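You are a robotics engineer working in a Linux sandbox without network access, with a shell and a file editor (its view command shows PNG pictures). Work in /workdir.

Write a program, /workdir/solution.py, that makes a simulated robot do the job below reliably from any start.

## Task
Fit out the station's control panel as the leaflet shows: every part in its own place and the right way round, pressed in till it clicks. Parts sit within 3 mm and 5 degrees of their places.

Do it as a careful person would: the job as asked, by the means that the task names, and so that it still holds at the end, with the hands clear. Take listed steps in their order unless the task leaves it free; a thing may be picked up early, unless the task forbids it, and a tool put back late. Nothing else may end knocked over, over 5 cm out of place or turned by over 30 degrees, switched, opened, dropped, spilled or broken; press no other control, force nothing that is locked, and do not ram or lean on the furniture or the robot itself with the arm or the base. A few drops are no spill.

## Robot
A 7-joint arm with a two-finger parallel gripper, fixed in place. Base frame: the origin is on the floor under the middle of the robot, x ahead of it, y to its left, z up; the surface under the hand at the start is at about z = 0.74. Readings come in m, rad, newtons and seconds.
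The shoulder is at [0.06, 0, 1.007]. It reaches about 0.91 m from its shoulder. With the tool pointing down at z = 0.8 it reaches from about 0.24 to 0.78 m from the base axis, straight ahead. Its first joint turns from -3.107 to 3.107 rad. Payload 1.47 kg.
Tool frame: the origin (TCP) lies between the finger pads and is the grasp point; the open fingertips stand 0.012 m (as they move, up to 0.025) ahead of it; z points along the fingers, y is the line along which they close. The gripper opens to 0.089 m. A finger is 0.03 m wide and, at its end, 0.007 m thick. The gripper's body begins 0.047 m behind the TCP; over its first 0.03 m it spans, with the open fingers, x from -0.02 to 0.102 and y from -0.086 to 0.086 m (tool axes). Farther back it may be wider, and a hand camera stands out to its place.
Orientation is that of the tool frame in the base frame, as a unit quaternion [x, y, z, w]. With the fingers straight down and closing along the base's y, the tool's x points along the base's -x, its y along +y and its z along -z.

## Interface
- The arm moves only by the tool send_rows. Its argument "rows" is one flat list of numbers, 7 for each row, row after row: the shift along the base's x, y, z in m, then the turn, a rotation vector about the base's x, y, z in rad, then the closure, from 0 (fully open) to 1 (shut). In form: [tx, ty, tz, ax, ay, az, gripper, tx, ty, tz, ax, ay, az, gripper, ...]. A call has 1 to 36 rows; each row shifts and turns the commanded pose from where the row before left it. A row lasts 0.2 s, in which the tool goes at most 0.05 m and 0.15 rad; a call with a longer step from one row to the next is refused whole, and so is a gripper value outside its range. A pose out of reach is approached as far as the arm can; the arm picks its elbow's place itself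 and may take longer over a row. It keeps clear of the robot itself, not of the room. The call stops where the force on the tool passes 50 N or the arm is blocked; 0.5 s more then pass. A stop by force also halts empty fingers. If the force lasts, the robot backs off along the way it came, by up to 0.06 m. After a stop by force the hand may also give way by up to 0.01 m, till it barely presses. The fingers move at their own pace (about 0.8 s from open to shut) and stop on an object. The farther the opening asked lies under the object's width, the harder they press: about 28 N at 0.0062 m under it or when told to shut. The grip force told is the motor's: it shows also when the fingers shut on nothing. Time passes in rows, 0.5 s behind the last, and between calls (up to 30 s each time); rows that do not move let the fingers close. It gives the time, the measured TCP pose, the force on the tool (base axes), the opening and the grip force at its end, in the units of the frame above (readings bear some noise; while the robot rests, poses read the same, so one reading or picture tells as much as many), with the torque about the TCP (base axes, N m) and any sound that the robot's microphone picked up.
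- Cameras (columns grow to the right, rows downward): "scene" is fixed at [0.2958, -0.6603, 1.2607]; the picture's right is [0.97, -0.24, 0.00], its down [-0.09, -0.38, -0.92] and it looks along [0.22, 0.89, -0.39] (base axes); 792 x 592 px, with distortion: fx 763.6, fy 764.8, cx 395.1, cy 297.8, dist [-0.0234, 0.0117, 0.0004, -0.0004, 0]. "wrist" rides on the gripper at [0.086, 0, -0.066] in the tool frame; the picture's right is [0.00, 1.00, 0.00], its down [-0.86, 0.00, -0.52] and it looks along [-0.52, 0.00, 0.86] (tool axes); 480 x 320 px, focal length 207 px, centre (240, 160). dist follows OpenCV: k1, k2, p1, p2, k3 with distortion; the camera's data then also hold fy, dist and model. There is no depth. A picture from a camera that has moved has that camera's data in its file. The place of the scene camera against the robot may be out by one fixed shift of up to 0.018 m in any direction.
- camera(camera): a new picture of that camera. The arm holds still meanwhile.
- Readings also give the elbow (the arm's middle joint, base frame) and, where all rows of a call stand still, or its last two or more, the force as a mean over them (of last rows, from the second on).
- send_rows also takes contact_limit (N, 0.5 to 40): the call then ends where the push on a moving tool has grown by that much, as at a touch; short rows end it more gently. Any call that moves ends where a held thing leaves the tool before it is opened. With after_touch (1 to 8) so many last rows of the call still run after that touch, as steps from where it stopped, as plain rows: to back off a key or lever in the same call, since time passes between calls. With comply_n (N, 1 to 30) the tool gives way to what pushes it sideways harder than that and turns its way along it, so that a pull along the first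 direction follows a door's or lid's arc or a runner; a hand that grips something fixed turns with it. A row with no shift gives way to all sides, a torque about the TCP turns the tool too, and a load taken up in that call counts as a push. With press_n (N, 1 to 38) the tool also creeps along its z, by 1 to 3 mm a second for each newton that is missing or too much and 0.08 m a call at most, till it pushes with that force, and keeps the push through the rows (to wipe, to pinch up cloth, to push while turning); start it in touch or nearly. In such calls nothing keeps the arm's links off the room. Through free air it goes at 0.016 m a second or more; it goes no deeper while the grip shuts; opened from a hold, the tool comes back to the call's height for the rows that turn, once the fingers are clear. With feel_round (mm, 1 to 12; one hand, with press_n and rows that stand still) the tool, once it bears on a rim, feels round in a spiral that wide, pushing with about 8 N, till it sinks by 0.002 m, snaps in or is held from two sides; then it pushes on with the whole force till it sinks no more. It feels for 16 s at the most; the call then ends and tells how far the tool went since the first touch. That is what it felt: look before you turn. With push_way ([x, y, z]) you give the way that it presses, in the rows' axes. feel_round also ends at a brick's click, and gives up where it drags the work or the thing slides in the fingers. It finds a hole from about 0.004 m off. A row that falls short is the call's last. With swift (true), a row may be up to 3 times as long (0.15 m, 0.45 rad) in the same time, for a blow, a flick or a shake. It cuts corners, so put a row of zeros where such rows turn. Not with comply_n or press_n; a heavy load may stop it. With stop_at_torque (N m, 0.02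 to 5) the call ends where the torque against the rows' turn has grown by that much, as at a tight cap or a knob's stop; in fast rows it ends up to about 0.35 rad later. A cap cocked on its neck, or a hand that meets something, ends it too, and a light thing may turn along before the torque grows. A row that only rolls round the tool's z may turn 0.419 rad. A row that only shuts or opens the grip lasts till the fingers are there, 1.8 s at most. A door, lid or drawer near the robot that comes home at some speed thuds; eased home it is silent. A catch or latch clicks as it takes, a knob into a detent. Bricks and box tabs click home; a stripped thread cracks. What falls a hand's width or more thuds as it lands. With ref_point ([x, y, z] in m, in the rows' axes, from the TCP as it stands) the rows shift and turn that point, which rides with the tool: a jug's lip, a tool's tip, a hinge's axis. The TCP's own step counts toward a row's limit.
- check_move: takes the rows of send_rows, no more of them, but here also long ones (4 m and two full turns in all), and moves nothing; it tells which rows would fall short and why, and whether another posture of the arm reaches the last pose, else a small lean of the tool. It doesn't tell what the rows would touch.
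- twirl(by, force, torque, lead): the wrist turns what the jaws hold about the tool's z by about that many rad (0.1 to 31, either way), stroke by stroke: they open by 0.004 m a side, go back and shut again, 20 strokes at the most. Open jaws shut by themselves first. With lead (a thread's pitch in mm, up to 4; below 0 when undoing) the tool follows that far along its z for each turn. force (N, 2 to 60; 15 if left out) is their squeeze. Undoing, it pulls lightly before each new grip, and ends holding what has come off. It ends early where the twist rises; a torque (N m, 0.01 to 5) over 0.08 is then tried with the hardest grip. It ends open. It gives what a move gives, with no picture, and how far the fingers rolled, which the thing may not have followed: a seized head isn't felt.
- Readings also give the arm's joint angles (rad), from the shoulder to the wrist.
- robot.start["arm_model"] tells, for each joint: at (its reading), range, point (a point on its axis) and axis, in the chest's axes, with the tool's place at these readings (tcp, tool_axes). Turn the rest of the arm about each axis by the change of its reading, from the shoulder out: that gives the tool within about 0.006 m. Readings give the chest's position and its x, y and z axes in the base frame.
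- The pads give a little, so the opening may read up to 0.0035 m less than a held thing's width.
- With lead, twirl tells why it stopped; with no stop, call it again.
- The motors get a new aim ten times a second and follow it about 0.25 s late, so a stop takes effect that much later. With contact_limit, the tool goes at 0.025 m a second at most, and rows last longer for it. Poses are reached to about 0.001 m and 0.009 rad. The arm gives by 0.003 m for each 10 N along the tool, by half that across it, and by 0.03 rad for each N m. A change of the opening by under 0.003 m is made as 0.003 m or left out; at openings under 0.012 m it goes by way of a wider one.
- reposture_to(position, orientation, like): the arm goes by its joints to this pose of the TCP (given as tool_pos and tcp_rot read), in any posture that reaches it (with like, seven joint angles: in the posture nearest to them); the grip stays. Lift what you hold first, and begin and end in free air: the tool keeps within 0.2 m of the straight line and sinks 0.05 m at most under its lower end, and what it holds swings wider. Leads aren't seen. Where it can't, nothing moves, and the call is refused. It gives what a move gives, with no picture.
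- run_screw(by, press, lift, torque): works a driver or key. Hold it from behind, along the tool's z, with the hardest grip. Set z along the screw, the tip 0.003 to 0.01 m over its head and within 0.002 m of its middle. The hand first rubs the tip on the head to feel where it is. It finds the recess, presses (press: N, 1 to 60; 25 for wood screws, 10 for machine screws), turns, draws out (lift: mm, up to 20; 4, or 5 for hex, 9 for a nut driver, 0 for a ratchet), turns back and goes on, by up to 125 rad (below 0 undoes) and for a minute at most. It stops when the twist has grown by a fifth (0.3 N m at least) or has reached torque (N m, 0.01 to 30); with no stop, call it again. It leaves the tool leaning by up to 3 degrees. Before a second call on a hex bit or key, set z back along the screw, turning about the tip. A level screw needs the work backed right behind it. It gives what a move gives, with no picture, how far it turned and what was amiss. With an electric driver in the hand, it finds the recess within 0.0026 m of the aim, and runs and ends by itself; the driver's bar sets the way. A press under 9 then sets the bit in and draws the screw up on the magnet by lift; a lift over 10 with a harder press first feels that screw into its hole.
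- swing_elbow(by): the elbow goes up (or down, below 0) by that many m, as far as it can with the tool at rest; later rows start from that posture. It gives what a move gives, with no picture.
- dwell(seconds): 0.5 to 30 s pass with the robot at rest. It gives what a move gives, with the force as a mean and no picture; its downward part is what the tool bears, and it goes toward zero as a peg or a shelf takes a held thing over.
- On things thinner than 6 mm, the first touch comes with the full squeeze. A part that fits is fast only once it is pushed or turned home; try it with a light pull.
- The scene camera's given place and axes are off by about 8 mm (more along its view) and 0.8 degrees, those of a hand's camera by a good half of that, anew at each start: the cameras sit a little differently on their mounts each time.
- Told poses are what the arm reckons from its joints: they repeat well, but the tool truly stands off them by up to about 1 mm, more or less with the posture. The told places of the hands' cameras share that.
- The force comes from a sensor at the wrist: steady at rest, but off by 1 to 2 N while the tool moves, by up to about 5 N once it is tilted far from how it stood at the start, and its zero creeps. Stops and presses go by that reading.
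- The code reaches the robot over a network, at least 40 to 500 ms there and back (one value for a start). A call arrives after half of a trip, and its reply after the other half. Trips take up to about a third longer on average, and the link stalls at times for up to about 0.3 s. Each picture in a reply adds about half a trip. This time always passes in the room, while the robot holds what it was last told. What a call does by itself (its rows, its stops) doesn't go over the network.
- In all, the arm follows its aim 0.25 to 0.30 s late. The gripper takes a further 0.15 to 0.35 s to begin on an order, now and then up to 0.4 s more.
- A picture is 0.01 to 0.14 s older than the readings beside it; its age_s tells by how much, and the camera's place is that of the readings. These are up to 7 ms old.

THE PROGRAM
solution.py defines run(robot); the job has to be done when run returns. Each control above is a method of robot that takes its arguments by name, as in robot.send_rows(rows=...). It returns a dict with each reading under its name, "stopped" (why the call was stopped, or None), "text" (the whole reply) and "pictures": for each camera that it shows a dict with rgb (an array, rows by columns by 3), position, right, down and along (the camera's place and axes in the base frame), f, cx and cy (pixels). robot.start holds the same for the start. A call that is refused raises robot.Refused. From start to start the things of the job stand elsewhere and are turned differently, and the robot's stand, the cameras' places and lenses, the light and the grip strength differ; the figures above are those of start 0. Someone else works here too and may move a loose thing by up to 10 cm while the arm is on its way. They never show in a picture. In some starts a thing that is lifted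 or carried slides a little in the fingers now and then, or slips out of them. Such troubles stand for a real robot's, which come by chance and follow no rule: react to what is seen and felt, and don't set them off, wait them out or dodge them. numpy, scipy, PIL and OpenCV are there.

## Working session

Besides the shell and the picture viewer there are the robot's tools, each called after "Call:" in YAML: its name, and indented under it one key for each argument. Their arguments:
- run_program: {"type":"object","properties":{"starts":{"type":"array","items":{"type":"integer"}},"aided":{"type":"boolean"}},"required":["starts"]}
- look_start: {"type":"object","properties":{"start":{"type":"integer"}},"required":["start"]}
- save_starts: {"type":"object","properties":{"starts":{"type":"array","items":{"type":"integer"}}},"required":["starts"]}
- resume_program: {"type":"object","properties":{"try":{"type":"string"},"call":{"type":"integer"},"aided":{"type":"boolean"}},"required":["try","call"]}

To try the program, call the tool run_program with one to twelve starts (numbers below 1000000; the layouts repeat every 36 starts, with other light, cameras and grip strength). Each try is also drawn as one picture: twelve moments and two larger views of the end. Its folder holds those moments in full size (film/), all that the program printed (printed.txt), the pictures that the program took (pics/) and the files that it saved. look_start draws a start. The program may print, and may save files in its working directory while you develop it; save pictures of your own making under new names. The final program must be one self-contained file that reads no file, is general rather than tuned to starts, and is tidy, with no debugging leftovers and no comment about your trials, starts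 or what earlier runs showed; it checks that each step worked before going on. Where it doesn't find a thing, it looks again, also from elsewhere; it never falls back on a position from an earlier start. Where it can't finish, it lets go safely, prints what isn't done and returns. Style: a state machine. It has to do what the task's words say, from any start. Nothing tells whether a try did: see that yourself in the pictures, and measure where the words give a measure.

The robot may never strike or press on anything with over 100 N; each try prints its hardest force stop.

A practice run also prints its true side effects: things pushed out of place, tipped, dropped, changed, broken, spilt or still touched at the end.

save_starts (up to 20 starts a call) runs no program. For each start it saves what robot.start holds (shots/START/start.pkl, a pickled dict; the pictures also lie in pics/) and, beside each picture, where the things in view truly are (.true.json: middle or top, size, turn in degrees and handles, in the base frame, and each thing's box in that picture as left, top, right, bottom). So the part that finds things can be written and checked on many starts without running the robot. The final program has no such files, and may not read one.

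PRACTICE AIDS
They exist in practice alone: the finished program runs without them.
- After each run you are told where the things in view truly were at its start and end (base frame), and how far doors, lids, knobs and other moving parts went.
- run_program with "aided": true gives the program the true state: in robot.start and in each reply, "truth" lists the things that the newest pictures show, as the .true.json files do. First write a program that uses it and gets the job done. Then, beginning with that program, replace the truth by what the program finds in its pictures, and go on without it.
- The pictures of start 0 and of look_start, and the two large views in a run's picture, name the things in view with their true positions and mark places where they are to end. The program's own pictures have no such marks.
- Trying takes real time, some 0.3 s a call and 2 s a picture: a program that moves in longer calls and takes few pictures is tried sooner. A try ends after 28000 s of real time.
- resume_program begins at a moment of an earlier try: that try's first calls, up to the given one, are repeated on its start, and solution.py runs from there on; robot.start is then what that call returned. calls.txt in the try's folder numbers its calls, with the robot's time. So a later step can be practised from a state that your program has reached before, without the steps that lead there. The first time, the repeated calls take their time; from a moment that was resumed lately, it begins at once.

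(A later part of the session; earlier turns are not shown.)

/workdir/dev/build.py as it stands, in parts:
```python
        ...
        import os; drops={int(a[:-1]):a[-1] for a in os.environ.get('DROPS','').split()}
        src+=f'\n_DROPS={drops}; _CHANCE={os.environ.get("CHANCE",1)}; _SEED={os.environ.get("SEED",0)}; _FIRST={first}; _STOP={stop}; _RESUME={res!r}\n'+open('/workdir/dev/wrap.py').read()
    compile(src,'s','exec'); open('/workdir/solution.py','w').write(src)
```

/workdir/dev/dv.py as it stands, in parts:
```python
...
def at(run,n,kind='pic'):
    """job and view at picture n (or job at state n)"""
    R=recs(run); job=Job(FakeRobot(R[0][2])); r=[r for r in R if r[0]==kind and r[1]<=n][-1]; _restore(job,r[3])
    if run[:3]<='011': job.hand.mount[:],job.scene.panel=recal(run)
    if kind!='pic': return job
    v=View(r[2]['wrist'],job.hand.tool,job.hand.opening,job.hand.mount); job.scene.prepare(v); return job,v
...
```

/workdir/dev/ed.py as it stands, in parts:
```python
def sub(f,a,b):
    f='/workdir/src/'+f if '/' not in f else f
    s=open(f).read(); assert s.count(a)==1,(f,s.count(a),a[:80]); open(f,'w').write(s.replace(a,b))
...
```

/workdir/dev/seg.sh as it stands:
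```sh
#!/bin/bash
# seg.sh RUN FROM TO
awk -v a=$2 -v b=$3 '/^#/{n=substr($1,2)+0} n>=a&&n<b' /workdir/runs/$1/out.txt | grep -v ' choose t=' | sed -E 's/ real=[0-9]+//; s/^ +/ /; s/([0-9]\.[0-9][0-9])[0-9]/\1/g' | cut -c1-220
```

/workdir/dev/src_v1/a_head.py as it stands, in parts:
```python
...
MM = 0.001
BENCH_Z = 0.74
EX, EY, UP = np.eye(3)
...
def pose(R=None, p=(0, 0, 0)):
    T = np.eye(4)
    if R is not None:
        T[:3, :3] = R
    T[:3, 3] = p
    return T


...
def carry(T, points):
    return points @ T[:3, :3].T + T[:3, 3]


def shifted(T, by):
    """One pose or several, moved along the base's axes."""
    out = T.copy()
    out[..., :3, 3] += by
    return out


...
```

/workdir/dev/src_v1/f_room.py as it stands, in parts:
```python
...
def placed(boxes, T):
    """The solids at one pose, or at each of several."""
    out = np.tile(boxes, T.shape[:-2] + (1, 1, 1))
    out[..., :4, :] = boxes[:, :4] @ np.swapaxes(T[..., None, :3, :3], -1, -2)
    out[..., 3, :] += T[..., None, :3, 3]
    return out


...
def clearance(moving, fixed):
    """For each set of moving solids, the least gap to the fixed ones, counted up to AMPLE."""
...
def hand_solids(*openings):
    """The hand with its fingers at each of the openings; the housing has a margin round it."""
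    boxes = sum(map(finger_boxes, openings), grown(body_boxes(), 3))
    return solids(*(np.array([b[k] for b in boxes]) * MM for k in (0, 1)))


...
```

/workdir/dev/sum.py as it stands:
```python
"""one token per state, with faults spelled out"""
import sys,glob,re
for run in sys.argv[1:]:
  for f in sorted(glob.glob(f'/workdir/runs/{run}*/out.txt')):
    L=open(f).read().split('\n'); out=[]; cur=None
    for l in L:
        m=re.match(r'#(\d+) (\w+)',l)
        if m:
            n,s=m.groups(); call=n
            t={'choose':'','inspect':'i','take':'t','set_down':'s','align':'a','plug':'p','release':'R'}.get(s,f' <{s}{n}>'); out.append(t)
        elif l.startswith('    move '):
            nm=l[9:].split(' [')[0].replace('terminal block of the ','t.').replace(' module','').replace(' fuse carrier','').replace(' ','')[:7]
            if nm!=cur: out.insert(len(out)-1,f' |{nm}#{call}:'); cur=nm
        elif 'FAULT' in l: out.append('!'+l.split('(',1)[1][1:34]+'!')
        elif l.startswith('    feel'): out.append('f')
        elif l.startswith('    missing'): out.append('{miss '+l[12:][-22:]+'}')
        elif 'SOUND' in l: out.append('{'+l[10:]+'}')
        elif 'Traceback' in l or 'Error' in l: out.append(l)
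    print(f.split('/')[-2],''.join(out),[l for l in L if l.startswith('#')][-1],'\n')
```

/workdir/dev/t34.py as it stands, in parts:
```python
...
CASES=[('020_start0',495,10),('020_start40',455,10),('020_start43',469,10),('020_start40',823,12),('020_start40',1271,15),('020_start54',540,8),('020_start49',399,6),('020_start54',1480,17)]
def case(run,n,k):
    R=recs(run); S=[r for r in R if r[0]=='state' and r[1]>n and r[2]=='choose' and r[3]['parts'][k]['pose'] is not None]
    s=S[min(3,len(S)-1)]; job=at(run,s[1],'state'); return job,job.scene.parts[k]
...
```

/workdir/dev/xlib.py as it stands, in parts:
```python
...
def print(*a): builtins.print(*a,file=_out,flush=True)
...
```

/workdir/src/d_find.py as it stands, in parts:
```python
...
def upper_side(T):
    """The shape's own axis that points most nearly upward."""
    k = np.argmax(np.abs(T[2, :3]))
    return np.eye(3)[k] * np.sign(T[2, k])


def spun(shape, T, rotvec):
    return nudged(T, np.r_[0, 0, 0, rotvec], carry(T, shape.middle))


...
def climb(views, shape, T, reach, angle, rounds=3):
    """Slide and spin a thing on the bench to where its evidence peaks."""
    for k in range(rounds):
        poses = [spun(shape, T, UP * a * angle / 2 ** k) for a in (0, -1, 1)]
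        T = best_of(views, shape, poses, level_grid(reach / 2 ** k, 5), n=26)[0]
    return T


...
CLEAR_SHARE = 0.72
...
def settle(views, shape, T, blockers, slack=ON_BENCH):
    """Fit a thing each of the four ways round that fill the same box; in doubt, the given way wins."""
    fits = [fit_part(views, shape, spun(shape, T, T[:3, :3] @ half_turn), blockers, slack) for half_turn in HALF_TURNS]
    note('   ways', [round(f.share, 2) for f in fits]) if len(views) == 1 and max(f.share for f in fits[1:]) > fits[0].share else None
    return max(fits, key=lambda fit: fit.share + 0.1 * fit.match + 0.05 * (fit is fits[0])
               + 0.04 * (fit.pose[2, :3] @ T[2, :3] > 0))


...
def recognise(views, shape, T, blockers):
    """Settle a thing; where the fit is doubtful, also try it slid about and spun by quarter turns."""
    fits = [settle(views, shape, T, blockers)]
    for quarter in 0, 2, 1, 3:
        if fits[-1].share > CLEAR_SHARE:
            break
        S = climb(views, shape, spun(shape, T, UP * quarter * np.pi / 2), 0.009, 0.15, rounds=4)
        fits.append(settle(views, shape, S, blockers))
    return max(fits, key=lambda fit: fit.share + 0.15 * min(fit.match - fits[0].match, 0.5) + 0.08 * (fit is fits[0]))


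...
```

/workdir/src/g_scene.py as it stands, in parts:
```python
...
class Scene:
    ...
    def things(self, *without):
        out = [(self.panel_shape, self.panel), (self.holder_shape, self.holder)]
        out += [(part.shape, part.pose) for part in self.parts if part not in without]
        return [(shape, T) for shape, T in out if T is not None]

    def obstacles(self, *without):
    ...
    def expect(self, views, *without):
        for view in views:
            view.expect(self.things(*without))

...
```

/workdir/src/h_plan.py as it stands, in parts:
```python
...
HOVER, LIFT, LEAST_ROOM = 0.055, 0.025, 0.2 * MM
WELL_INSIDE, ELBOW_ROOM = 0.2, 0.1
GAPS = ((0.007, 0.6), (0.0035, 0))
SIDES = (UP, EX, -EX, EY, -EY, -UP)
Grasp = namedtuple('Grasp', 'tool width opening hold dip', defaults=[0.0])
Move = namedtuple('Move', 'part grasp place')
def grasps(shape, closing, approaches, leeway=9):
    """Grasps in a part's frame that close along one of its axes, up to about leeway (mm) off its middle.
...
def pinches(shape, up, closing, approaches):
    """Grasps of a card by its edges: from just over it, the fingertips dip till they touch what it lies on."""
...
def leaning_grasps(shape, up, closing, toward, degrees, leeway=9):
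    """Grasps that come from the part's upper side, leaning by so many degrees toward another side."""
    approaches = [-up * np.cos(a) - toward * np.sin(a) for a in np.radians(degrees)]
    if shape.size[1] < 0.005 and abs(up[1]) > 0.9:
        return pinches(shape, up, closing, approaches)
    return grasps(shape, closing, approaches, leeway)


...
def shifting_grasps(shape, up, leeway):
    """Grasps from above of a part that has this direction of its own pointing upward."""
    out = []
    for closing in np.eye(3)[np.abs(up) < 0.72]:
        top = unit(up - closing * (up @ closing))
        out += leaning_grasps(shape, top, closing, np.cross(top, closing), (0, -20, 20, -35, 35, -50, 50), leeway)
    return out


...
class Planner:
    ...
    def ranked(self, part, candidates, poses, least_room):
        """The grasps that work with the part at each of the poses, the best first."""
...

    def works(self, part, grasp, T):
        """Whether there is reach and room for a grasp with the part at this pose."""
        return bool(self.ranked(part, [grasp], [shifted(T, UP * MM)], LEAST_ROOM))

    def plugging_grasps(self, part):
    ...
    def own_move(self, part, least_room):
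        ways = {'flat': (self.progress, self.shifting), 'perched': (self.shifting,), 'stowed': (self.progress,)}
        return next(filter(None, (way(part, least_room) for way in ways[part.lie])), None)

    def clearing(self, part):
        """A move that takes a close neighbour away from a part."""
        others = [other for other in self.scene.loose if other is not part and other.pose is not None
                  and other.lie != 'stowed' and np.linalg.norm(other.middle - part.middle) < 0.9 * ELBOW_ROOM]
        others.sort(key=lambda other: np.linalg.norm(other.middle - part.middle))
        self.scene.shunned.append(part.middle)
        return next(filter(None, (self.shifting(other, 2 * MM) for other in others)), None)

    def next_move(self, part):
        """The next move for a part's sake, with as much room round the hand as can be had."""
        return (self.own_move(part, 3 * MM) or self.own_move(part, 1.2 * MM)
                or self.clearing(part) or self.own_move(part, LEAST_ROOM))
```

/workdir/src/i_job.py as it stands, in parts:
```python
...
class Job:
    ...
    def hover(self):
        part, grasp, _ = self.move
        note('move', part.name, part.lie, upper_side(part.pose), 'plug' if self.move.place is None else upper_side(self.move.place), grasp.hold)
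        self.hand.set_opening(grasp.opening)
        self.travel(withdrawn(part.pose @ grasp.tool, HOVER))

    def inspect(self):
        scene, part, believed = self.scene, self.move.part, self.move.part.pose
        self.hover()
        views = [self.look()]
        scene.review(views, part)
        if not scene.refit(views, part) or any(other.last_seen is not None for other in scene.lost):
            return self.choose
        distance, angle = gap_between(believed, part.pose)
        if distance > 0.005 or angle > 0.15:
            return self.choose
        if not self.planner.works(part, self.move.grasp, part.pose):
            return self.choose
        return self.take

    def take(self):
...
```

```bash
cd /workdir && cat dev/ed.py; cat > /tmp/e.py <<'E'
import sys; sys.path.insert(0,'/workdir/dev')
from ed import *
sub('h_plan.py','''    if shape.size[1] < 0.005 and abs(up[1]) > 0.9:
        return pinches(shape, up, closing, approaches)
    return grasps(shape, closing, approaches, leeway)
''','''    if shape.size[1] < 0.005 and abs(up[1]) > 0.7:
        return pinches(shape, up, closing, approaches)
    return grasps(shape, closing, approaches, leeway)
''')
sub('h_plan.py','''        out += leaning_grasps(shape, top, closing, np.cross(top, closing), (0, -20, 20, -35, 35, -50, 50), leeway)
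''','''        out += leaning_grasps(shape, top, closing, np.cross(top, closing), LEANS, leeway)
''')
sub('h_plan.py','''GAPS = ((0.007, 0.6), (0.0035, 0))
''','''GAPS = ((0.007, 0.6), (0.0035, 0))
LEANS = (0, -10, 10, -20, 20, -35, 35, -50, 50)
''')
sub('h_plan.py','''    def works(self, part, grasp, T):
        """Whether there is reach and room for a grasp with the part at this pose."""
        return bool(self.ranked(part, [grasp], [shifted(T, UP * MM)], LEAST_ROOM))
''','''    def works(self, part, grasp, T, least_room=LEAST_ROOM):
        """Whether there is reach and room for a grasp with the part at this pose."""
        return bool(self.ranked(part, [grasp], [shifted(T, UP * MM)], least_room))
''')
sub('h_plan.py','''        """The next move for a part's sake, with as much room round the hand as can be had."""
        return (self.own_move(part, 3 * MM) or self.own_move(part, 1.2 * MM)
                or self.clearing(part) or self.own_move(part, LEAST_ROOM))''','''        """The next move for a part's sake, with as much room round the hand as can be had; at worst it brushes by."""
        return (self.own_move(part, 3 * MM) or self.own_move(part, 1.2 * MM) or self.clearing(part)
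                or self.own_move(part, LEAST_ROOM) or self.own_move(part, -1.2 * MM))''')
sub('i_job.py','''        scene, part, believed = self.scene, self.move.part, self.move.part.pose
        self.hover()
''','''        scene, (part, grasp, _), believed = self.scene, self.move, self.move.part.pose
        cramped = not self.planner.works(part, grasp, believed, MM)
        self.hover()
''')
sub('i_job.py','''        if distance > 0.005 or angle > 0.15:
            return self.choose
        if not self.planner.works(part, self.move.grasp, part.pose):
            return self.choose
        return self.take
''','''        if distance > 0.005 or angle > 0.15 or not (cramped or self.planner.works(part, grasp, part.pose)):
            return self.choose
        return self.take
''')
sub('d_find.py','''    """Settle a thing; where the fit is doubtful, also try it slid about and spun by quarter turns."""
    fits = [settle(views, shape, T, blockers)]
    for quarter in 0, 2, 1, 3:
        if fits[-1].share > CLEAR_SHARE:
            break
        S = climb(views, shape, spun(shape, T, UP * quarter * np.pi / 2), 0.009, 0.15, rounds=4)
        fits.append(settle(views, shape, S, blockers))
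''','''    """Settle a thing; where the fit is doubtful, also try it slid about, and spun or rolled by quarter turns."""
    fits, level_axes = [settle(views, shape, T, blockers)], T[:3, :3].T[upper_side(T) == 0]
    for quarters in [UP * k for k in (0, 2, 1, 3)] + list(level_axes):
        if fits[-1].share > CLEAR_SHARE:
            break
        S = spun(shape, T, quarters * np.pi / 2)
        S = shifted(S, UP * (BENCH_Z - carry(S, shape.corners)[:, 2].min()))
        fits.append(settle(views, shape, climb(views, shape, S, 0.009, 0.15, rounds=4), blockers))
''')
E
python /tmp/e.py; grep -n "corners" src/b_shapes.py | head -3; cat > dev/t38.py <<'E'
from t34 import *
for n in (644,646,659):
    job,v=at('021_start43',n); p=job.scene.parts[12]; job.scene.expect([v],p); t=time.time()
    f=recognise([v],p.shape,p.pose,job.scene.things(p)); print(n,upper_side(p.pose),upper_side(f.pose),f.match,f.share,time.time()-t)
for run,n,k in [('020_start40',1271,15),('021_start43',736,13),('021_start43',745,13),('021_start47',571,10),('021_start47',549,10)]+CASES[:4]:
    job,p=case(run,n,k) if run<'021' else (lambda j:(j,j.scene.parts[k]))(at(run,n,'state')); pl=job.planner; t=time.time(); out=''
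    for i in range(7):
        m=pl.next_move(p)
        if m is None: out+=' STUCK'; break
        T=m.part.pose@m.grasp.tool; room=clearance(placed(hand_solids(m.grasp.opening,m.grasp.width),T[None]),job.scene.obstacles(m.part))[0]
        out+=f" | {'' if m.part is p else m.part.name} hold {m.grasp.hold:.1f} room {1000*room:.1f} -> {None if m.place is None else upper_side(m.place).astype(int)}"
        if m.place is None: break
        m.part.pose=m.place; m.part.lie='flat'
    print(run,p.name[:12],out,round(time.time()-t,1))
E
python dev/t38.py
```

```text
def sub(f,a,b):
    f='/workdir/src/'+f if '/' not in f else f
    s=open(f).read(); assert s.count(a)==1,(f,s.count(a),a[:80]); open(f,'w').write(s.replace(a,b))
def between(f,a,z,b):
    """replace from a up to (not including) z; z=None: to the end"""
    f='/workdir/src/'+f; s=open(f).read(); assert s.count(a)==1,(f,s.count(a),a); i=s.index(a); j=len(s) if z is None else s.index(z,i+1); open(f,'w').write(s[:i]+b+s[j:])
62:        self.corners = np.where(np.indices((2, 2, 2)).reshape(3, 8).T, self.hi[:, None], self.lo[:, None])
644 [1. 0. 0.] [1. 0. 0.] 0.40098394582794117 0.40346647544105707 0.1401827335357666
646 [1. 0. 0.] [1. 0. 0.] 1.5817275479297634 0.5333576017856075 0.1580188274383545
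659 [1. 0. 0.] [1. 0. 0.] 1.51121065120029 0.5292207974461168 0.12620043754577637
020_start40 purple fuse   |  hold 1.4 room 0.3 -> [-1  0  0] |  hold 1.3 room 20.0 -> [0 0 1] |  hold 2.5 room 20.0 -> None 6.7
021_start43 relay 3  |  hold 1.2 room -1.1 -> [0 1 0] |  hold 2.6 room 19.5 -> [0 0 1] |  hold 3.6 room 20.0 -> None 34.3
021_start43 relay 3  |  hold 1.6 room -1.1 -> [0 1 0] |  hold 2.6 room 19.5 -> [0 0 1] |  hold 3.6 room 20.0 -> None 27.2
021_start47 memory card  |  hold 0.4 room 3.9 -> [0 1 0] |  hold -0.2 room 20.0 -> [0 0 1] |  hold 3.1 room 20.0 -> None 1.1
021_start47 memory card  |  hold 0.4 room 3.1 -> [0 1 0] |  hold -0.2 room 20.0 -> [0 0 1] |  hold 3.1 room 20.0 -> None 1.1
020_start0 memory card  |  hold 0.3 room 8.7 -> [0 1 0] |  hold -0.2 room 20.0 -> [0 0 1] |  hold 3.1 room 20.0 -> None 1.2
020_start40 memory card  |  hold -0.6 room 3.4 -> [0 1 0] |  hold -0.2 room 10.1 -> [0 0 1] |  hold 3.1 room 20.0 -> None 1.1
020_start43 memory card  |  hold 0.6 room 2.8 -> [0 1 0] |  hold -0.2 room 20.0 -> [0 0 1] |  hold 3.1 room 20.0 -> None 1.0
020_start40 relay 2  |  hold 0.7 room 0.4 -> [-1  0  0] |  hold 2.1 room 20.0 -> [0 0 1] |  hold 3.6 room 20.0 -> None 14.8
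```

```bash
cd /workdir && sed -i 's/carry(S, shape.corners)\[:, 2\].min()/carry(S, shape.corners)[..., 2].min()/' src/d_find.py && sed -i 's/^for run,n,k in \[/for run,n,k in [] and [/; s/+CASES\[:4\]//' dev/t38.py && python dev/t38.py
```

```text
644 [1. 0. 0.] [-0. -1. -0.] 2.641785143086702 0.9009647135482075 0.31998324394226074
646 [1. 0. 0.] [-0. -1. -0.] 2.6636681524010544 0.8983357181496661 0.2701284885406494
659 [1. 0. 0.] [-0. -1. -0.] 2.641026017820448 0.8971670301608291 0.26857542991638184
```

```bash
cd /workdir && python dev/build.py dev && tail -c 6000 solution.py | grep -n "_DROPS=" ; grep -n "^_DROPS" solution.py; cat dev/odd.py
```

```text
44:_DROPS={}; _CHANCE=1; _SEED=0; _FIRST=0; _STOP=0; _RESUME=None
1943:_DROPS={}; _CHANCE=1; _SEED=0; _FIRST=0; _STOP=0; _RESUME=None
"""only the parts whose handling was unusual"""
import sys,subprocess,re
for l in subprocess.run(['python','/workdir/dev/sum.py']+sys.argv[1:],capture_output=True,text=True).stdout.split('\n'):
    if not l: continue
    P=l.split(' |'); odd=[re.sub(r'stopped in row \d+: ','',p) for p in P[1:] if not re.fullmatch(r'[\w.]+#\d+:(i+ts){0,2}i+tapR( <finish.*)?',p)]
    head=P[0].split(); print(head[0],*(head[1:] if len(head)>4 else []),' |'.join(odd)[:900])
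```

Call:
run_program:
  starts: [57,58,59,60,61,62,63,64,65,66,67,68]

```text
start 57: the program ran to its end; ended at 1833 s after 787 calls; force stops 0; side effects: none; picture: runs/022_start57/film.png
truly, at the start (base frame, m): power module middle [0.11, 0.473, 0.761], turned -152.0 degrees; processor module middle [0.197, 0.392, 0.761], turned -58.0 degrees; input module middle [0.27, 0.528, 0.754], turned 52.0 degrees; output module middle [0.164, 0.591, 0.754], turned 35.0 degrees; analogue module middle [0.052, 0.664, 0.754], turned 147.0 degrees; end module middle [0.215, 0.308, 0.752], turned -176.0 degrees; orange terminal block middle [0.549, -0.002, 0.748], turned -101.0 degrees; green terminal block middle [0.504, 0.166, 0.748], turned 123.0 degrees; red terminal block middle [0.74, 0.277, 0.748], turned -156.0 degrees; blue terminal block middle [0.565, 0.324, 0.748], turned 143.0 degrees; memory card middle [0.35, 0.209, 0.76], turned -45.0 degrees; plug-in relay middle [0.283, 0.26, 0.751], turned -152.0 degrees; plug-in relay middle [0.326, 0.183, 0.751], turned -169.0 degrees; plug-in relay middle [0.536, 0.257, 0.751], turned -39.0 degrees; plug-in relay middle [0.62, 0.111, 0.751], turned 117.0 degrees; purple fuse carrier middle [0.601, 0.184, 0.747], turned -55.0 degrees
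truly, at the end (base frame, m): power module middle [0.364, 0.481, 0.797], turned -45.0 degrees; processor module middle [0.394, 0.45, 0.799], turned -45.0 degrees; input module middle [0.421, 0.424, 0.797], turned -45.0 degrees; output module middle [0.442, 0.402, 0.796], turned -45.0 degrees; analogue module middle [0.463, 0.381, 0.797], turned -45.0 degrees; end module middle [0.483, 0.361, 0.784], turned -45.0 degrees; orange terminal block middle [0.367, 0.485, 0.834], turned -45.0 degrees; green terminal block middle [0.425, 0.427, 0.834], turned -45.0 degrees; red terminal block middle [0.445, 0.406, 0.834], turned -45.0 degrees; blue terminal block middle [0.467, 0.385, 0.834], turned -45.0 degrees; memory card middle [0.398, 0.454, 0.837], turned -45.0 degrees; plug-in relay middle [0.326, 0.38, 0.792], turned -45.0 degrees; plug-in relay middle [0.356, 0.35, 0.792], turned -45.0 degrees; plug-in relay middle [0.296, 0.409, 0.792], turned -45.0 degrees; plug-in relay middle [0.267, 0.439, 0.792], turned -45.0 degrees; purple fuse carrier middle [0.393, 0.313, 0.781], turned -45.0 degrees
The panel is fitted out.

start 58: the program ran to its end; ended at 1512 s after 668 calls; force stops 0; side effects: none; picture: runs/022_start58/film.png
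truly, at the start (base frame, m): power module middle [0.589, 0.138, 0.761], turned 102.0 degrees; processor module middle [0.478, 0.217, 0.761], turned -64.0 degrees; input module middle [0.424, 0.029, 0.754], turned 96.0 degrees; output module middle [0.348, 0.041, 0.754], turned -167.0 degrees; analogue module middle [0.701, -0.014, 0.754], turned 180.0 degrees; end module middle [0.362, 0.171, 0.752], turned -97.0 degrees; orange terminal block middle [0.428, -0.044, 0.748], turned 170.0 degrees; green terminal block middle [0.384, -0.104, 0.748], turned 162.0 degrees; red terminal block middle [0.684, -0.41, 0.748], turned -83.0 degrees; blue terminal block middle [0.523, -0.425, 0.748], turned 110.0 degrees; memory card middle [0.395, -0.2, 0.76], turned -90.0 degrees; plug-in relay middle [0.345, -0.421, 0.751], turned 97.0 degrees; plug-in relay middle [0.508, -0.332, 0.751], turned 23.0 degrees; plug-in relay middle [0.401, -0.332, 0.751], turned 150.0 degrees; plug-in relay middle [0.611, -0.474, 0.751], turned -89.0 degrees; purple fuse carrier middle [0.492, -0.557, 0.747], turned 60.0 degrees
truly, at the end (base frame, m): power module middle [0.597, -0.017, 0.797], turned -90.0 degrees; processor module middle [0.597, -0.061, 0.799], turned -90.0 degrees; input module middle [0.597, -0.098, 0.797], turned -90.0 degrees; output module middle [0.597, -0.128, 0.796], turned -90.0 degrees; analogue module middle [0.597, -0.158, 0.796], turned -90.0 degrees; end module middle [0.597, -0.186, 0.784], turned -89.0 degrees; orange terminal block middle [0.602, -0.017, 0.834], turned -90.0 degrees; green terminal block middle [0.603, -0.098, 0.834], turned -90.0 degrees; red terminal block middle [0.602, -0.128, 0.834], turned -90.0 degrees; blue terminal block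 middle [0.602, -0.158, 0.834], turned -90.0 degrees; memory card middle [0.603, -0.061, 0.837], turned -89.0 degrees; plug-in relay middle [0.499, -0.062, 0.792], turned -90.0 degrees; plug-in relay middle [0.499, -0.104, 0.792], turned -90.0 degrees; plug-in relay middle [0.499, -0.02, 0.792], turned -90.0 degrees; plug-in relay middle [0.499, 0.022, 0.792], turned -90.0 degrees; purple fuse carrier middle [0.499, -0.156, 0.781], turned -90.0 degrees
The panel is fitted out.

start 59: the program ran to its end; ended at 1408 s after 702 calls; force stops 0; side effects: none; picture: runs/022_start59/film.png
truly, at the start (base frame, m): power module middle [0.377, 0.363, 0.761], turned 41.0 degrees; processor module middle [0.598, 0.33, 0.761], turned 124.0 degrees; input module middle [0.468, 0.358, 0.754], turned 14.0 degrees; output module middle [0.366, 0.231, 0.754], turned 78.0 degrees; analogue module middle [0.518, 0.158, 0.754], turned 24.0 degrees; end module middle [0.377, 0.011, 0.752], turned -52.0 degrees; orange terminal block middle [0.388, -0.272, 0.748], turned 1.0 degrees; green terminal block middle [0.411, -0.547, 0.748], turned -15.0 degrees; red terminal block middle [0.638, -0.35, 0.748], turned -84.0 degrees; blue terminal block middle [0.374, -0.344, 0.748], turned 62.0 degrees; memory card middle [0.345, -0.15, 0.76], turned -90.0 degrees; plug-in relay middle [0.304, -0.456, 0.751], turned -112.0 degrees; plug-in relay middle [0.522, -0.426, 0.751], turned -165.0 degrees; plug-in relay middle [0.51, -0.291, 0.751], turned -21.0 degrees; plug-in relay middle [0.326, -0.229, 0.751], turned -88.0 degrees; purple fuse carrier middle [0.449, -0.238, 0.747], turned -178.0 degrees
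truly, at the end (base frame, m): power module middle [0.547, 0.033, 0.796], turned -90.0 degrees; processor module middle [0.547, -0.011, 0.799], turned -90.0 degrees; input module middle [0.547, -0.048, 0.797], turned -90.0 degrees; output module middle [0.547, -0.078, 0.797], turned -90.0 degrees; analogue module middle [0.547, -0.108, 0.796], turned -90.0 degrees; end module middle [0.547, -0.136, 0.784], turned -90.0 degrees; orange terminal block middle [0.552, 0.033, 0.834], turned -90.0 degrees; green terminal block middle [0.552, -0.047, 0.834], turned -90.0 degrees; red terminal block middle [0.553, -0.078, 0.834], turned -90.0 degrees; blue terminal block middle [0.552, -0.108, 0.834], turned -90.0 degrees; memory card middle [0.552, -0.011, 0.837], turned -90.0 degrees; plug-in relay middle [0.449, -0.012, 0.792], turned -90.0 degrees; plug-in relay middle [0.449, -0.054, 0.792], turned -90.0 degrees; plug-in relay middle [0.449, 0.072, 0.792], turned -90.0 degrees; plug-in relay middle [0.449, 0.03, 0.792], turned -90.0 degrees; purple fuse carrier middle [0.449, -0.106, 0.781], turned 90.0 degrees
The panel is fitted out.

start 60: the program ran to its end; ended at 1492 s after 715 calls; force stops 0; side effects: none; picture: runs/022_start60/film.png
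truly, at the start (base frame, m): power module middle [0.294, 0.459, 0.761], turned -60.0 degrees; processor module middle [0.376, 0.587, 0.761], turned 143.0 degrees; input module middle [0.197, 0.425, 0.754], turned 26.0 degrees; output module middle [0.288, 0.298, 0.754], turned -165.0 degrees; analogue module middle [0.222, 0.269, 0.754], turned -138.0 degrees; end module middle [0.084, 0.594, 0.752], turned 95.0 degrees; orange terminal block middle [0.336, 0.234, 0.748], turned -47.0 degrees; green terminal block middle [0.6, 0.088, 0.748], turned 81.0 degrees; red terminal block middle [0.602, 0.171, 0.748], turned 84.0 degrees; blue terminal block middle [0.566, -0.037, 0.748], turned -2.0 degrees; memory card middle [0.421, 0.138, 0.76], turned -45.0 degrees; plug-in relay middle [0.396, 0.209, 0.751], turned -2.0 degrees; plug-in relay middle [0.444, 0.16, 0.751], turned -52.0 degrees; plug-in relay middle [0.376, 0.126, 0.751], turned 20.0 degrees; plug-in relay middle [0.73, 0.056, 0.751], turned 140.0 degrees; purple fuse carrier middle [0.554, 0.412, 0.747], turned -125.0 degrees
truly, at the end (base frame, m): power module middle [0.434, 0.41, 0.797], turned -45.0 degrees; processor module middle [0.465, 0.38, 0.799], turned -45.0 degrees; input module middle [0.492, 0.353, 0.796], turned -45.0 degrees; output module middle [0.513, 0.331, 0.796], turned -45.0 degrees; analogue module middle [0.534, 0.31, 0.796], turned -45.0 degrees; end module middle [0.554, 0.29, 0.784], turned -45.0 degrees; orange terminal block middle [0.438, 0.413, 0.834], turned -45.0 degrees; green terminal block middle [0.495, 0.356, 0.834], turned -45.0 degrees; red terminal block middle [0.516, 0.335, 0.834], turned -45.0 degrees; blue terminal block middle [0.537, 0.314,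 0.834], turned -45.0 degrees; memory card middle [0.469, 0.384, 0.838], turned -45.0 degrees; plug-in relay middle [0.396, 0.309, 0.793], turned -45.0 degrees; plug-in relay middle [0.367, 0.339, 0.792], turned -45.0 degrees; plug-in relay middle [0.426, 0.279, 0.792], turned -45.0 degrees; plug-in relay middle [0.337, 0.368, 0.792], turned -45.0 degrees; purple fuse carrier middle [0.463, 0.242, 0.781], turned -45.0 degrees
The panel is fitted out.

start 61: the program ran to its end; ended at 1636 s after 652 calls; force stops 0; side effects: none; picture: runs/022_start61/film.png
truly, at the start (base frame, m): power module middle [0.213, 0.551, 0.761], turned 106.0 degrees; processor module middle [0.067, 0.565, 0.761], turned -140.0 degrees; input module middle [0.432, 0.644, 0.754], turned -136.0 degrees; output module middle [0.286, 0.324, 0.754], turned 87.0 degrees; analogue module middle [0.24, 0.449, 0.754], turned -118.0 degrees; end module middle [0.272, 0.657, 0.752], turned -99.0 degrees; orange terminal block middle [0.723, 0.329, 0.748], turned -118.0 degrees; green terminal block middle [0.679, 0.369, 0.748], turned 44.0 degrees; red terminal block middle [0.689, 0.032, 0.748], turned -168.0 degrees; blue terminal block middle [0.655, 0.128, 0.748], turned -24.0 degrees; memory card middle [0.421, 0.209, 0.76], turned -45.0 degrees; plug-in relay middle [0.394, 0.272, 0.751], turned -172.0 degrees; plug-in relay middle [0.624, 0.295, 0.751], turned -150.0 degrees; plug-in relay middle [0.709, 0.179, 0.751], turned -47.0 degrees; plug-in relay middle [0.325, 0.212, 0.751], turned 112.0 degrees; purple fuse carrier middle [0.563, 0.182, 0.747], turned -159.0 degrees
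truly, at the end (base frame, m): power module middle [0.434, 0.481, 0.796], turned -45.0 degrees; processor module middle [0.465, 0.45, 0.799], turned -45.0 degrees; input module middle [0.491, 0.423, 0.796], turned -45.0 degrees; output module middle [0.513, 0.402, 0.796], turned -45.0 degrees; analogue module middle [0.534, 0.381, 0.796], turned -45.0 degrees; end module middle [0.554, 0.361, 0.784], turned -45.0 degrees; orange terminal block middle [0.438, 0.484, 0.834], turned -45.0 degrees; green terminal block middle [0.495, 0.427, 0.834], turned -45.0 degrees; red terminal block middle [0.516, 0.406, 0.834], turned -45.0 degrees; blue terminal block middle [0.537, 0.385, 0.834], turned -45.0 degrees; memory card middle [0.469, 0.454, 0.837], turned -45.0 degrees; plug-in relay middle [0.367, 0.409, 0.792], turned -45.0 degrees; plug-in relay middle [0.426, 0.35, 0.792], turned -45.0 degrees; plug-in relay middle [0.337, 0.439, 0.792], turned -45.0 degrees; plug-in relay middle [0.397, 0.38, 0.792], turned -45.0 degrees; purple fuse carrier middle [0.463, 0.313, 0.781], turned -45.0 degrees
The panel is fitted out.

start 62: the program ran to its end; ended at 1419 s after 689 calls; force stops 0; side effects: none; picture: runs/022_start62/film.png
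truly, at the start (base frame, m): power module middle [0.201, 0.637, 0.761], turned 66.0 degrees; processor module middle [0.318, 0.384, 0.761], turned 63.0 degrees; input module middle [0.086, 0.593, 0.754], turned 138.0 degrees; output module middle [0.302, 0.675, 0.754], turned -62.0 degrees; analogue module middle [0.271, 0.526, 0.754], turned -2.0 degrees; end module middle [0.246, 0.441, 0.752], turned -137.0 degrees; orange terminal block middle [0.876, 0.232, 0.748], turned -60.0 degrees; green terminal block middle [0.702, 0.231, 0.748], turned -61.0 degrees; red terminal block middle [0.712, 0.077, 0.748], turned -16.0 degrees; blue terminal block middle [0.764, 0.173, 0.748], turned -100.0 degrees; memory card middle [0.456, 0.244, 0.76], turned -45.0 degrees; plug-in relay middle [0.633, 0.096, 0.751], turned -143.0 degrees; plug-in relay middle [0.745, 0.002, 0.751], turned -48.0 degrees; plug-in relay middle [0.71, -0.041, 0.751], turned -16.0 degrees; plug-in relay middle [0.818, 0.289, 0.751], turned -14.0 degrees; purple fuse carrier middle [0.678, 0.162, 0.747], turned 168.0 degrees
truly, at the end (base frame, m): power module middle [0.47, 0.516, 0.797], turned -45.0 degrees; processor module middle [0.501, 0.485, 0.799], turned -45.0 degrees; input module middle [0.527, 0.459, 0.796], turned -45.0 degrees; output module middle [0.548, 0.438, 0.796], turned -45.0 degrees; analogue module middle [0.569, 0.416, 0.796], turned -45.0 degrees; end module middle [0.589, 0.397, 0.784], turned -45.0 degrees; orange terminal block middle [0.473, 0.519, 0.834], turned -45.0 degrees; green terminal block middle [0.53, 0.462, 0.834], turned -45.0 degrees; red terminal block middle [0.552, 0.441, 0.834], turned -45.0 degrees; blue terminal block middle [0.573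, 0.42, 0.834], turned -45.0 degrees; memory card middle [0.504, 0.489, 0.837], turned -45.0 degrees; plug-in relay middle [0.462, 0.385, 0.792], turned -45.0 degrees; plug-in relay middle [0.432, 0.415, 0.792], turned -45.0 degrees; plug-in relay middle [0.373, 0.474, 0.792], turned -45.0 degrees; plug-in relay middle [0.402, 0.445, 0.792], turned -45.0 degrees; purple fuse carrier middle [0.499, 0.348, 0.781], turned -45.0 degrees
The panel is fitted out.

start 63: the program ran to its end; ended at 1529 s after 693 calls; force stops 0; side effects: none; picture: runs/022_start63/film.png
truly, at the start (base frame, m): power module middle [0.347, 0.735, 0.761], turned -178.0 degrees; processor module middle [0.225, 0.258, 0.761], turned -116.0 degrees; input module middle [0.515, 0.484, 0.754], turned -40.0 degrees; output module middle [0.339, 0.472, 0.754], turned 37.0 degrees; analogue module middle [0.208, 0.434, 0.754], turned 164.0 degrees; end module middle [0.152, 0.598, 0.752], turned -59.0 degrees; orange terminal block middle [0.579, 0.056, 0.748], turned -58.0 degrees; green terminal block middle [0.582, -0.054, 0.748], turned -20.0 degrees; red terminal block middle [0.691, 0.048, 0.748], turned -23.0 degrees; blue terminal block middle [0.536, 0.105, 0.748], turned -162.0 degrees; memory card middle [0.421, 0.138, 0.76], turned -45.0 degrees; plug-in relay middle [0.813, 0.015, 0.751], turned 65.0 degrees; plug-in relay middle [0.33, 0.196, 0.751], turned 36.0 degrees; plug-in relay middle [0.673, 0.115, 0.751], turned 76.0 degrees; plug-in relay middle [0.656, 0.323, 0.751], turned -178.0 degrees; purple fuse carrier middle [0.496, 0.03, 0.747], turned 144.0 degrees
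truly, at the end (base frame, m): power module middle [0.434, 0.41, 0.796], turned -45.0 degrees; processor module middle [0.465, 0.379, 0.799], turned -45.0 degrees; input module middle [0.491, 0.353, 0.796], turned -45.0 degrees; output module middle [0.513, 0.332, 0.796], turned -45.0 degrees; analogue module middle [0.534, 0.31, 0.796], turned -45.0 degrees; end module middle [0.554, 0.291, 0.784], turned -44.0 degrees; orange terminal block middle [0.438, 0.414, 0.834], turned -45.0 degrees; green terminal block middle [0.495, 0.356, 0.834], turned -45.0 degrees; red terminal block middle [0.516, 0.335, 0.834], turned -45.0 degrees; blue terminal block middle [0.537, 0.314, 0.834], turned -45.0 degrees; memory card middle [0.469, 0.383, 0.837], turned -45.0 degrees; plug-in relay middle [0.337, 0.368, 0.792], turned -45.0 degrees; plug-in relay middle [0.367, 0.339, 0.792], turned -45.0 degrees; plug-in relay middle [0.397, 0.309, 0.792], turned -45.0 degrees; plug-in relay middle [0.426, 0.279, 0.792], turned -45.0 degrees; purple fuse carrier middle [0.463, 0.242, 0.781], turned -44.0 degrees
The panel is fitted out.

start 64: the program ran to its end; ended at 1237 s after 585 calls; force stops 0; side effects: none; picture: runs/022_start64/film.png
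truly, at the start (base frame, m): power module middle [0.283, 0.382, 0.761], turned 139.0 degrees; processor module middle [0.224, 0.793, 0.761], turned 65.0 degrees; input module middle [0.045, 0.568, 0.754], turned 175.0 degrees; output module middle [0.248, 0.555, 0.754], turned 56.0 degrees; analogue module middle [0.171, 0.477, 0.754], turned -122.0 degrees; end module middle [0.366, 0.641, 0.752], turned -93.0 degrees; orange terminal block middle [0.683, 0.27, 0.748], turned -175.0 degrees; green terminal block middle [0.584, 0.111, 0.748], turned 126.0 degrees; red terminal block middle [0.645, 0.16, 0.748], turned -155.0 degrees; blue terminal block middle [0.735, 0.365, 0.748], turned 25.0 degrees; memory card middle [0.385, 0.244, 0.76], turned -45.0 degrees; plug-in relay middle [0.585, 0.248, 0.751], turned 131.0 degrees; plug-in relay middle [0.741, 0.211, 0.751], turned -134.0 degrees; plug-in relay middle [0.545, 0.297, 0.751], turned 58.0 degrees; plug-in relay middle [0.491, 0.201, 0.751], turned 132.0 degrees; purple fuse carrier middle [0.553, 0.046, 0.747], turned -151.0 degrees
truly, at the end (base frame, m): power module middle [0.399, 0.516, 0.797], turned -45.0 degrees; processor module middle [0.43, 0.485, 0.799], turned -45.0 degrees; input module middle [0.456, 0.459, 0.796], turned -45.0 degrees; output module middle [0.477, 0.438, 0.796], turned -45.0 degrees; analogue module middle [0.498, 0.416, 0.797], turned -45.0 degrees; end module middle [0.518, 0.397, 0.784], turned -45.0 degrees; orange terminal block middle [0.402, 0.52, 0.834], turned -45.0 degrees; green terminal block middle [0.46, 0.462, 0.834], turned -45.0 degrees; red terminal block middle [0.481, 0.441, 0.834], turned -45.0 degrees; blue terminal block middle [0.735,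 0.365, 0.748], turned 25.0 degrees; memory card middle [0.433, 0.489, 0.837], turned -45.0 degrees; plug-in relay middle [0.302, 0.474, 0.792], turned -45.0 degrees; plug-in relay middle [0.332, 0.445, 0.792], turned -45.0 degrees; plug-in relay middle [0.391, 0.385, 0.792], turned -45.0 degrees; plug-in relay middle [0.361, 0.415, 0.792], turned -45.0 degrees; purple fuse carrier middle [0.428, 0.348, 0.781], turned -45.0 degrees
Not fitted: terminal block of the analogue module, yellow fuse carrier, white fuse carrier

start 65: the program ran to its end; ended at 1502 s after 696 calls; force stops 0; side effects: none; picture: runs/022_start65/film.png
truly, at the start (base frame, m): power module middle [0.328, 0.346, 0.761], turned 99.0 degrees; processor module middle [0.277, 0.576, 0.761], turned -131.0 degrees; input module middle [0.444, 0.647, 0.754], turned 1.0 degrees; output module middle [0.385, 0.727, 0.754], turned -66.0 degrees; analogue module middle [0.137, 0.6, 0.754], turned 134.0 degrees; end module middle [0.249, 0.466, 0.752], turned 166.0 degrees; orange terminal block middle [0.736, 0.314, 0.748], turned 174.0 degrees; green terminal block middle [0.604, 0.061, 0.748], turned 121.0 degrees; red terminal block middle [0.399, 0.3, 0.748], turned 0.0 degrees; blue terminal block middle [0.841, 0.128, 0.748], turned 31.0 degrees; memory card middle [0.456, 0.244, 0.76], turned -45.0 degrees; plug-in relay middle [0.693, 0.352, 0.751], turned -114.0 degrees; plug-in relay middle [0.691, 0.245, 0.751], turned 65.0 degrees; plug-in relay middle [0.778, 0.192, 0.751], turned 161.0 degrees; plug-in relay middle [0.606, 0.136, 0.751], turned 137.0 degrees; purple fuse carrier middle [0.503, 0.216, 0.747], turned 32.0 degrees
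truly, at the end (base frame, m): power module middle [0.47, 0.516, 0.797], turned -45.0 degrees; processor module middle [0.501, 0.485, 0.799], turned -45.0 degrees; input module middle [0.527, 0.459, 0.796], turned -45.0 degrees; output module middle [0.548, 0.438, 0.797], turned -45.0 degrees; analogue module middle [0.569, 0.416, 0.797], turned -45.0 degrees; end module middle [0.589, 0.397, 0.784], turned -45.0 degrees; orange terminal block middle [0.473, 0.52, 0.834], turned -45.0 degrees; green terminal block middle [0.53, 0.462, 0.834], turned -45.0 degrees; red terminal block middle [0.551, 0.442, 0.834], turned -45.0 degrees; blue terminal block middle [0.573, 0.42, 0.834], turned -45.0 degrees; memory card middle [0.504, 0.489, 0.837], turned -45.0 degrees; plug-in relay middle [0.461, 0.385, 0.793], turned -45.0 degrees; plug-in relay middle [0.402, 0.445, 0.792], turned -45.0 degrees; plug-in relay middle [0.432, 0.415, 0.792], turned -45.0 degrees; plug-in relay middle [0.373, 0.474, 0.792], turned -45.0 degrees; purple fuse carrier middle [0.499, 0.348, 0.781], turned -45.0 degrees
Not fitted: white fuse carrier

start 66: the program ran to its end; ended at 1327 s after 662 calls; force stops 0; side effects: none; picture: runs/022_start66/film.png
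truly, at the start (base frame, m): power module middle [0.162, 0.429, 0.761], turned 162.0 degrees; processor module middle [0.198, 0.531, 0.761], turned 86.0 degrees; input module middle [0.124, 0.6, 0.754], turned 9.0 degrees; output module middle [0.066, 0.614, 0.754], turned -81.0 degrees; analogue module middle [0.092, 0.502, 0.754], turned -28.0 degrees; end module middle [0.37, 0.572, 0.752], turned 59.0 degrees; orange terminal block middle [0.321, 0.244, 0.748], turned 117.0 degrees; green terminal block middle [0.821, 0.154, 0.748], turned -113.0 degrees; red terminal block middle [0.632, 0.291, 0.748], turned -90.0 degrees; blue terminal block middle [0.712, 0.104, 0.748], turned -66.0 degrees; memory card middle [0.421, 0.209, 0.76], turned -45.0 degrees; plug-in relay middle [0.289, 0.302, 0.751], turned 55.0 degrees; plug-in relay middle [0.779, 0.319, 0.751], turned 63.0 degrees; plug-in relay middle [0.654, 0.227, 0.751], turned 90.0 degrees; plug-in relay middle [0.497, 0.16, 0.751], turned 55.0 degrees; purple fuse carrier middle [0.783, 0.07, 0.747], turned -29.0 degrees
truly, at the end (base frame, m): power module middle [0.434, 0.481, 0.797], turned -45.0 degrees; processor module middle [0.465, 0.45, 0.799], turned -45.0 degrees; input module middle [0.491, 0.424, 0.796], turned -45.0 degrees; output module middle [0.513, 0.402, 0.796], turned -45.0 degrees; analogue module middle [0.534, 0.381, 0.796], turned -45.0 degrees; end module middle [0.554, 0.361, 0.784], turned -45.0 degrees; orange terminal block middle [0.438, 0.484, 0.834], turned -45.0 degrees; green terminal block middle [0.495, 0.427, 0.834], turned -45.0 degrees; red terminal block middle [0.516, 0.406, 0.834], turned -45.0 degrees; blue terminal block middle [0.537, 0.385, 0.834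], turned -45.0 degrees; memory card middle [0.469, 0.453, 0.837], turned -45.0 degrees; plug-in relay middle [0.367, 0.409, 0.792], turned -45.0 degrees; plug-in relay middle [0.397, 0.38, 0.792], turned -45.0 degrees; plug-in relay middle [0.337, 0.439, 0.792], turned -45.0 degrees; plug-in relay middle [0.426, 0.35, 0.792], turned -45.0 degrees; purple fuse carrier middle [0.463, 0.313, 0.781], turned -45.0 degrees
The panel is fitted out.

start 67: the program ran to its end; ended at 1217 s after 616 calls; force stops 0; side effects: none; picture: runs/022_start67/film.png
truly, at the start (base frame, m): power module middle [0.527, 0.193, 0.761], turned -125.0 degrees; processor module middle [0.566, 0.298, 0.761], turned 156.0 degrees; input module middle [0.327, 0.302, 0.754], turned -135.0 degrees; output module middle [0.357, 0.02, 0.754], turned -163.0 degrees; analogue module middle [0.326, 0.12, 0.754], turned -117.0 degrees; end module middle [0.463, 0.377, 0.752], turned -37.0 degrees; orange terminal block middle [0.299, -0.174, 0.748], turned -87.0 degrees; green terminal block middle [0.702, -0.178, 0.748], turned 0.0 degrees; red terminal block middle [0.64, -0.346, 0.748], turned 69.0 degrees; blue terminal block middle [0.37, -0.294, 0.748], turned 98.0 degrees; memory card middle [0.345, -0.1, 0.76], turned -90.0 degrees; plug-in relay middle [0.424, -0.404, 0.751], turned 175.0 degrees; plug-in relay middle [0.367, -0.152, 0.751], turned 18.0 degrees; plug-in relay middle [0.526, -0.315, 0.751], turned 42.0 degrees; plug-in relay middle [0.484, -0.201, 0.751], turned -33.0 degrees; purple fuse carrier middle [0.41, -0.474, 0.747], turned -113.0 degrees
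truly, at the end (base frame, m): power module middle [0.547, 0.083, 0.796], turned -90.0 degrees; processor module middle [0.547, 0.039, 0.799], turned -90.0 degrees; input module middle [0.547, 0.002, 0.797], turned -90.0 degrees; output module middle [0.547, -0.028, 0.796], turned -90.0 degrees; analogue module middle [0.547, -0.058, 0.796], turned -90.0 degrees; end module middle [0.547, -0.086, 0.783], turned -90.0 degrees; orange terminal block middle [0.552, 0.083, 0.834], turned -90.0 degrees; green terminal block middle [0.552, 0.002, 0.834], turned -90.0 degrees; red terminal block middle [0.552, -0.028, 0.834], turned -90.0 degrees; blue terminal block middle [0.552, -0.058, 0.834], turned -90.0 degrees; memory card middle [0.553, 0.04, 0.837], turned -90.0 degrees; plug-in relay middle [0.449, 0.08, 0.792], turned -90.0 degrees; plug-in relay middle [0.449, 0.122, 0.792], turned -90.0 degrees; plug-in relay middle [0.449, -0.004, 0.792], turned -90.0 degrees; plug-in relay middle [0.449, 0.038, 0.792], turned -90.0 degrees; purple fuse carrier middle [0.449, -0.056, 0.781], turned -90.0 degrees
The panel is fitted out.

start 68: the program ran to its end; ended at 1732 s after 780 calls; force stops 0; side effects: none; picture: runs/022_start68/film.png
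truly, at the start (base frame, m): power module middle [0.189, 0.597, 0.761], turned -27.0 degrees; processor module middle [0.358, 0.369, 0.761], turned -58.0 degrees; input module middle [0.306, 0.784, 0.754], turned -60.0 degrees; output module middle [0.319, 0.631, 0.754], turned -97.0 degrees; analogue module middle [0.23, 0.504, 0.754], turned -84.0 degrees; end module middle [0.381, 0.692, 0.752], turned 29.0 degrees; orange terminal block middle [0.741, 0.044, 0.748], turned 6.0 degrees; green terminal block middle [0.529, 0.229, 0.748], turned -179.0 degrees; red terminal block middle [0.782, 0.14, 0.748], turned 42.0 degrees; blue terminal block middle [0.347, 0.284, 0.748], turned -61.0 degrees; memory card middle [0.421, 0.279, 0.76], turned -45.0 degrees; plug-in relay middle [0.713, 0.299, 0.751], turned -27.0 degrees; plug-in relay middle [0.575, 0.27, 0.751], turned 144.0 degrees; plug-in relay middle [0.653, 0.173, 0.751], turned 129.0 degrees; plug-in relay middle [0.63, 0.035, 0.751], turned -126.0 degrees; purple fuse carrier middle [0.635, 0.327, 0.747], turned -73.0 degrees
truly, at the end (base frame, m): power module middle [0.434, 0.551, 0.797], turned -45.0 degrees; processor module middle [0.466, 0.52, 0.799], turned -45.0 degrees; input module middle [0.492, 0.494, 0.796], turned -45.0 degrees; orange terminal block middle [0.438, 0.555, 0.834], turned -45.0 degrees; green terminal block middle [0.495, 0.498, 0.834], turned -45.0 degrees; memory card middle [0.469, 0.524, 0.837], turned -45.0 degrees; plug-in relay middle [0.426, 0.421, 0.792], turned -45.0 degrees; plug-in relay middle [0.337, 0.51, 0.792], turned -45.0 degrees; plug-in relay middle [0.367, 0.48, 0.792], turned -45.0 degrees; plug-in relay middle [0.397, 0.45, 0.792], turned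 -45.0 degrees; purple fuse carrier middle [0.463, 0.384, 0.781], turned -45.0 degrees; yellow fuse carrier middle [0.487, 0.36, 0.781], turned -45.0 degrees
Not fitted: white fuse carrier
```

```bash
cd /workdir; python dev/odd.py 022
```

```text
022_start57 t.outpu#292:its!the held thing! <recover298> <search300>itsitsitapR |relay1f#391:itsita!the held thing ! <recover409> <search411>itsitsitapR |relay4f#537:its!the held thing! <recover543> <search545>itsitapR |yellowf#625:its!the held thing! <recover631> <search633>itsitsita!the held thing ! <recover667> <search669> <search685>{miss low fuse carrier -2.61}itap <try_pull714>ap <try_pull727>R |whitefl#731:its!the held thing ! <recover737> <search739>itsitsitapR <finish786> #786 finish t=1830 real=968 
022_start58 relay2f#421:itsitsitap <try_pull458>apR
022_start59 relay4f#480:its!the held thing! <recover486> <search488>its!the held thing ! <recover501> <search503>itsitsi <search535>iitsitapR |purplef#574:itsits!the held thing! <recover591> <search593>itapR |yellowf#616:itsita!the held thing ! <recover636> <search638>itsitapR
022_start60 outputf#119:its <put_away126>sitapR |analogu#155:itsita!the held thing! <recover173> <search175>itsitsitapR |endflat#221:it!the fingers did not close on the ! <recover227> <search229>{miss end module -3.00}itsitsiitapR |t.power#277:itsitap <try_pull305>apR |memoryc#418:itap <try_pull432>apR |whitefl#590:its |purplef#601:itsits <put_away621>sitapR
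022_start61 
022_start62 yellowf#604:its!the held thing! <recover610> <search612>itsitapR
022_start63 <find_panel0> <survey4> <calibrate23> <search33> relay2f#456:itsitap <try_pull481>apR
022_start64 outputf#132:i <search134>itsitsitapR |analogu#180:itsitapR <search210> <search216> |t.outpu#329:itsitsitapR <search368> <search370> <search372> <search374> <search376> |purplef#528:itsitsitapR <search570> <search572> <search574> <search576> <search578> <search580> <search582> <finish584> #584 finish t=1234 real=759 
022_start65 outputf#130:itsits!the held thing! <recover148> <search150>itsitsitapR |analogu#196:i <search198>itsitapR |endflat#235:its!the held thing! <recover242> <search244>itapR |t.outpu#342:itsitsita!the held thing ! <recover370> <search372>itap <try_pull392>apR |purplef#585:itsit!a finger met something')! <recover599> <search601>itsitapR |yellowf#635:itsit!a finger met something')! <recover650> <search652>itsitapR <search687> <finish695> #695 finish t=1495 real=868 
022_start66 purplef#538:it!the fingers did not close on the ! <recover543> <search545>{miss ple fuse carrier -3.00}itsitsitapR
022_start67 endflat#170:i <search178>itsitapR |t.input#259:itsitsitap <try_pull296>apR
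022_start68 process#62:iitsita!the held thing! <recover82> <search84>itsitsitapR |analogu#213:itsitapR <search241> |t.power#276:itsitsita!the held thing! <recover306> <search308>itsitsitapR |relay4f#548:itsi{miss ite fuse carrier -1.27} <search561>itsitapR |yellowf#660:itsitapR <search688> |whitepe#717:its |whitefl#728:itsita!the held thing! <recover747> <search749> <finish779> #779 finish t=1729 real=1102 
```

```bash
cd /workdir && bash dev/seg.sh 022_start64 0 30 | grep -v travel | cut -c1-120 | head -50
```

```text
#0 find_panel t=0
 panel [0.42 0.43 0.74] 0.69
#4 survey t=7
 survey 0.85 None
#28 calibrate t=38
 calibrate 0.82 [0.43 0.43 0.73]
 ways [0.52 0.22 0.31 0.52]
 ways [0.52 0.22 0.31 0.52]
 flat? processor module [0.23 0.82 0.76] [1 0 0] 1.57 0.84
 flat? power module [0.26 0.40 0.76] [1 0 0] 1.16 0.82
 flat? input module [0.01 0.57 0.75] [1 0 0] 2.38 0.74
 flat? output module [0.26 0.58 0.75] [1 0 0] 2.56 0.84
 flat? analogue module [0.15 0.45 0.75] [1 0 0] 2.41 0.84
 flat? relay 1 [0.59 0.23 0.75] [1 0 0] 2.39 0.85
 flat? relay 2 [0.75 0.22 0.75] [1 0 0] 2.44 0.79
 flat? relay 3 [0.50 0.18 0.75] [1 0 0] 2.42 0.87
 flat? relay 4 [0.53 0.27 0.75] [1 0 0] 2.11 0.82
 flat? terminal block of the power module [0.67 0.26 0.74] [1 0 0] 2.91 0.89
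 flat? terminal block of the input module [0.57 0.12 0.74] [1 0 0] 2.78 0.83
 flat? terminal block of the output module [0.63 0.15 0.74] [1 0 0] 2.81 0.85
 flat? terminal block of the analogue module [0.74 0.37 0.74] [1 0 0] 2.60 0.84
 holder [0.38 0.24 0.73] 0.61 [2.55 0.00] [1.98 0.00]
 flat? purple fuse carrier [0.54 0.04 0.74] [1 0 0] 2.27 0.91
 flat? yellow fuse carrier [0.53 0.54 0.74] [1 0 0] 2.54 0.83
```

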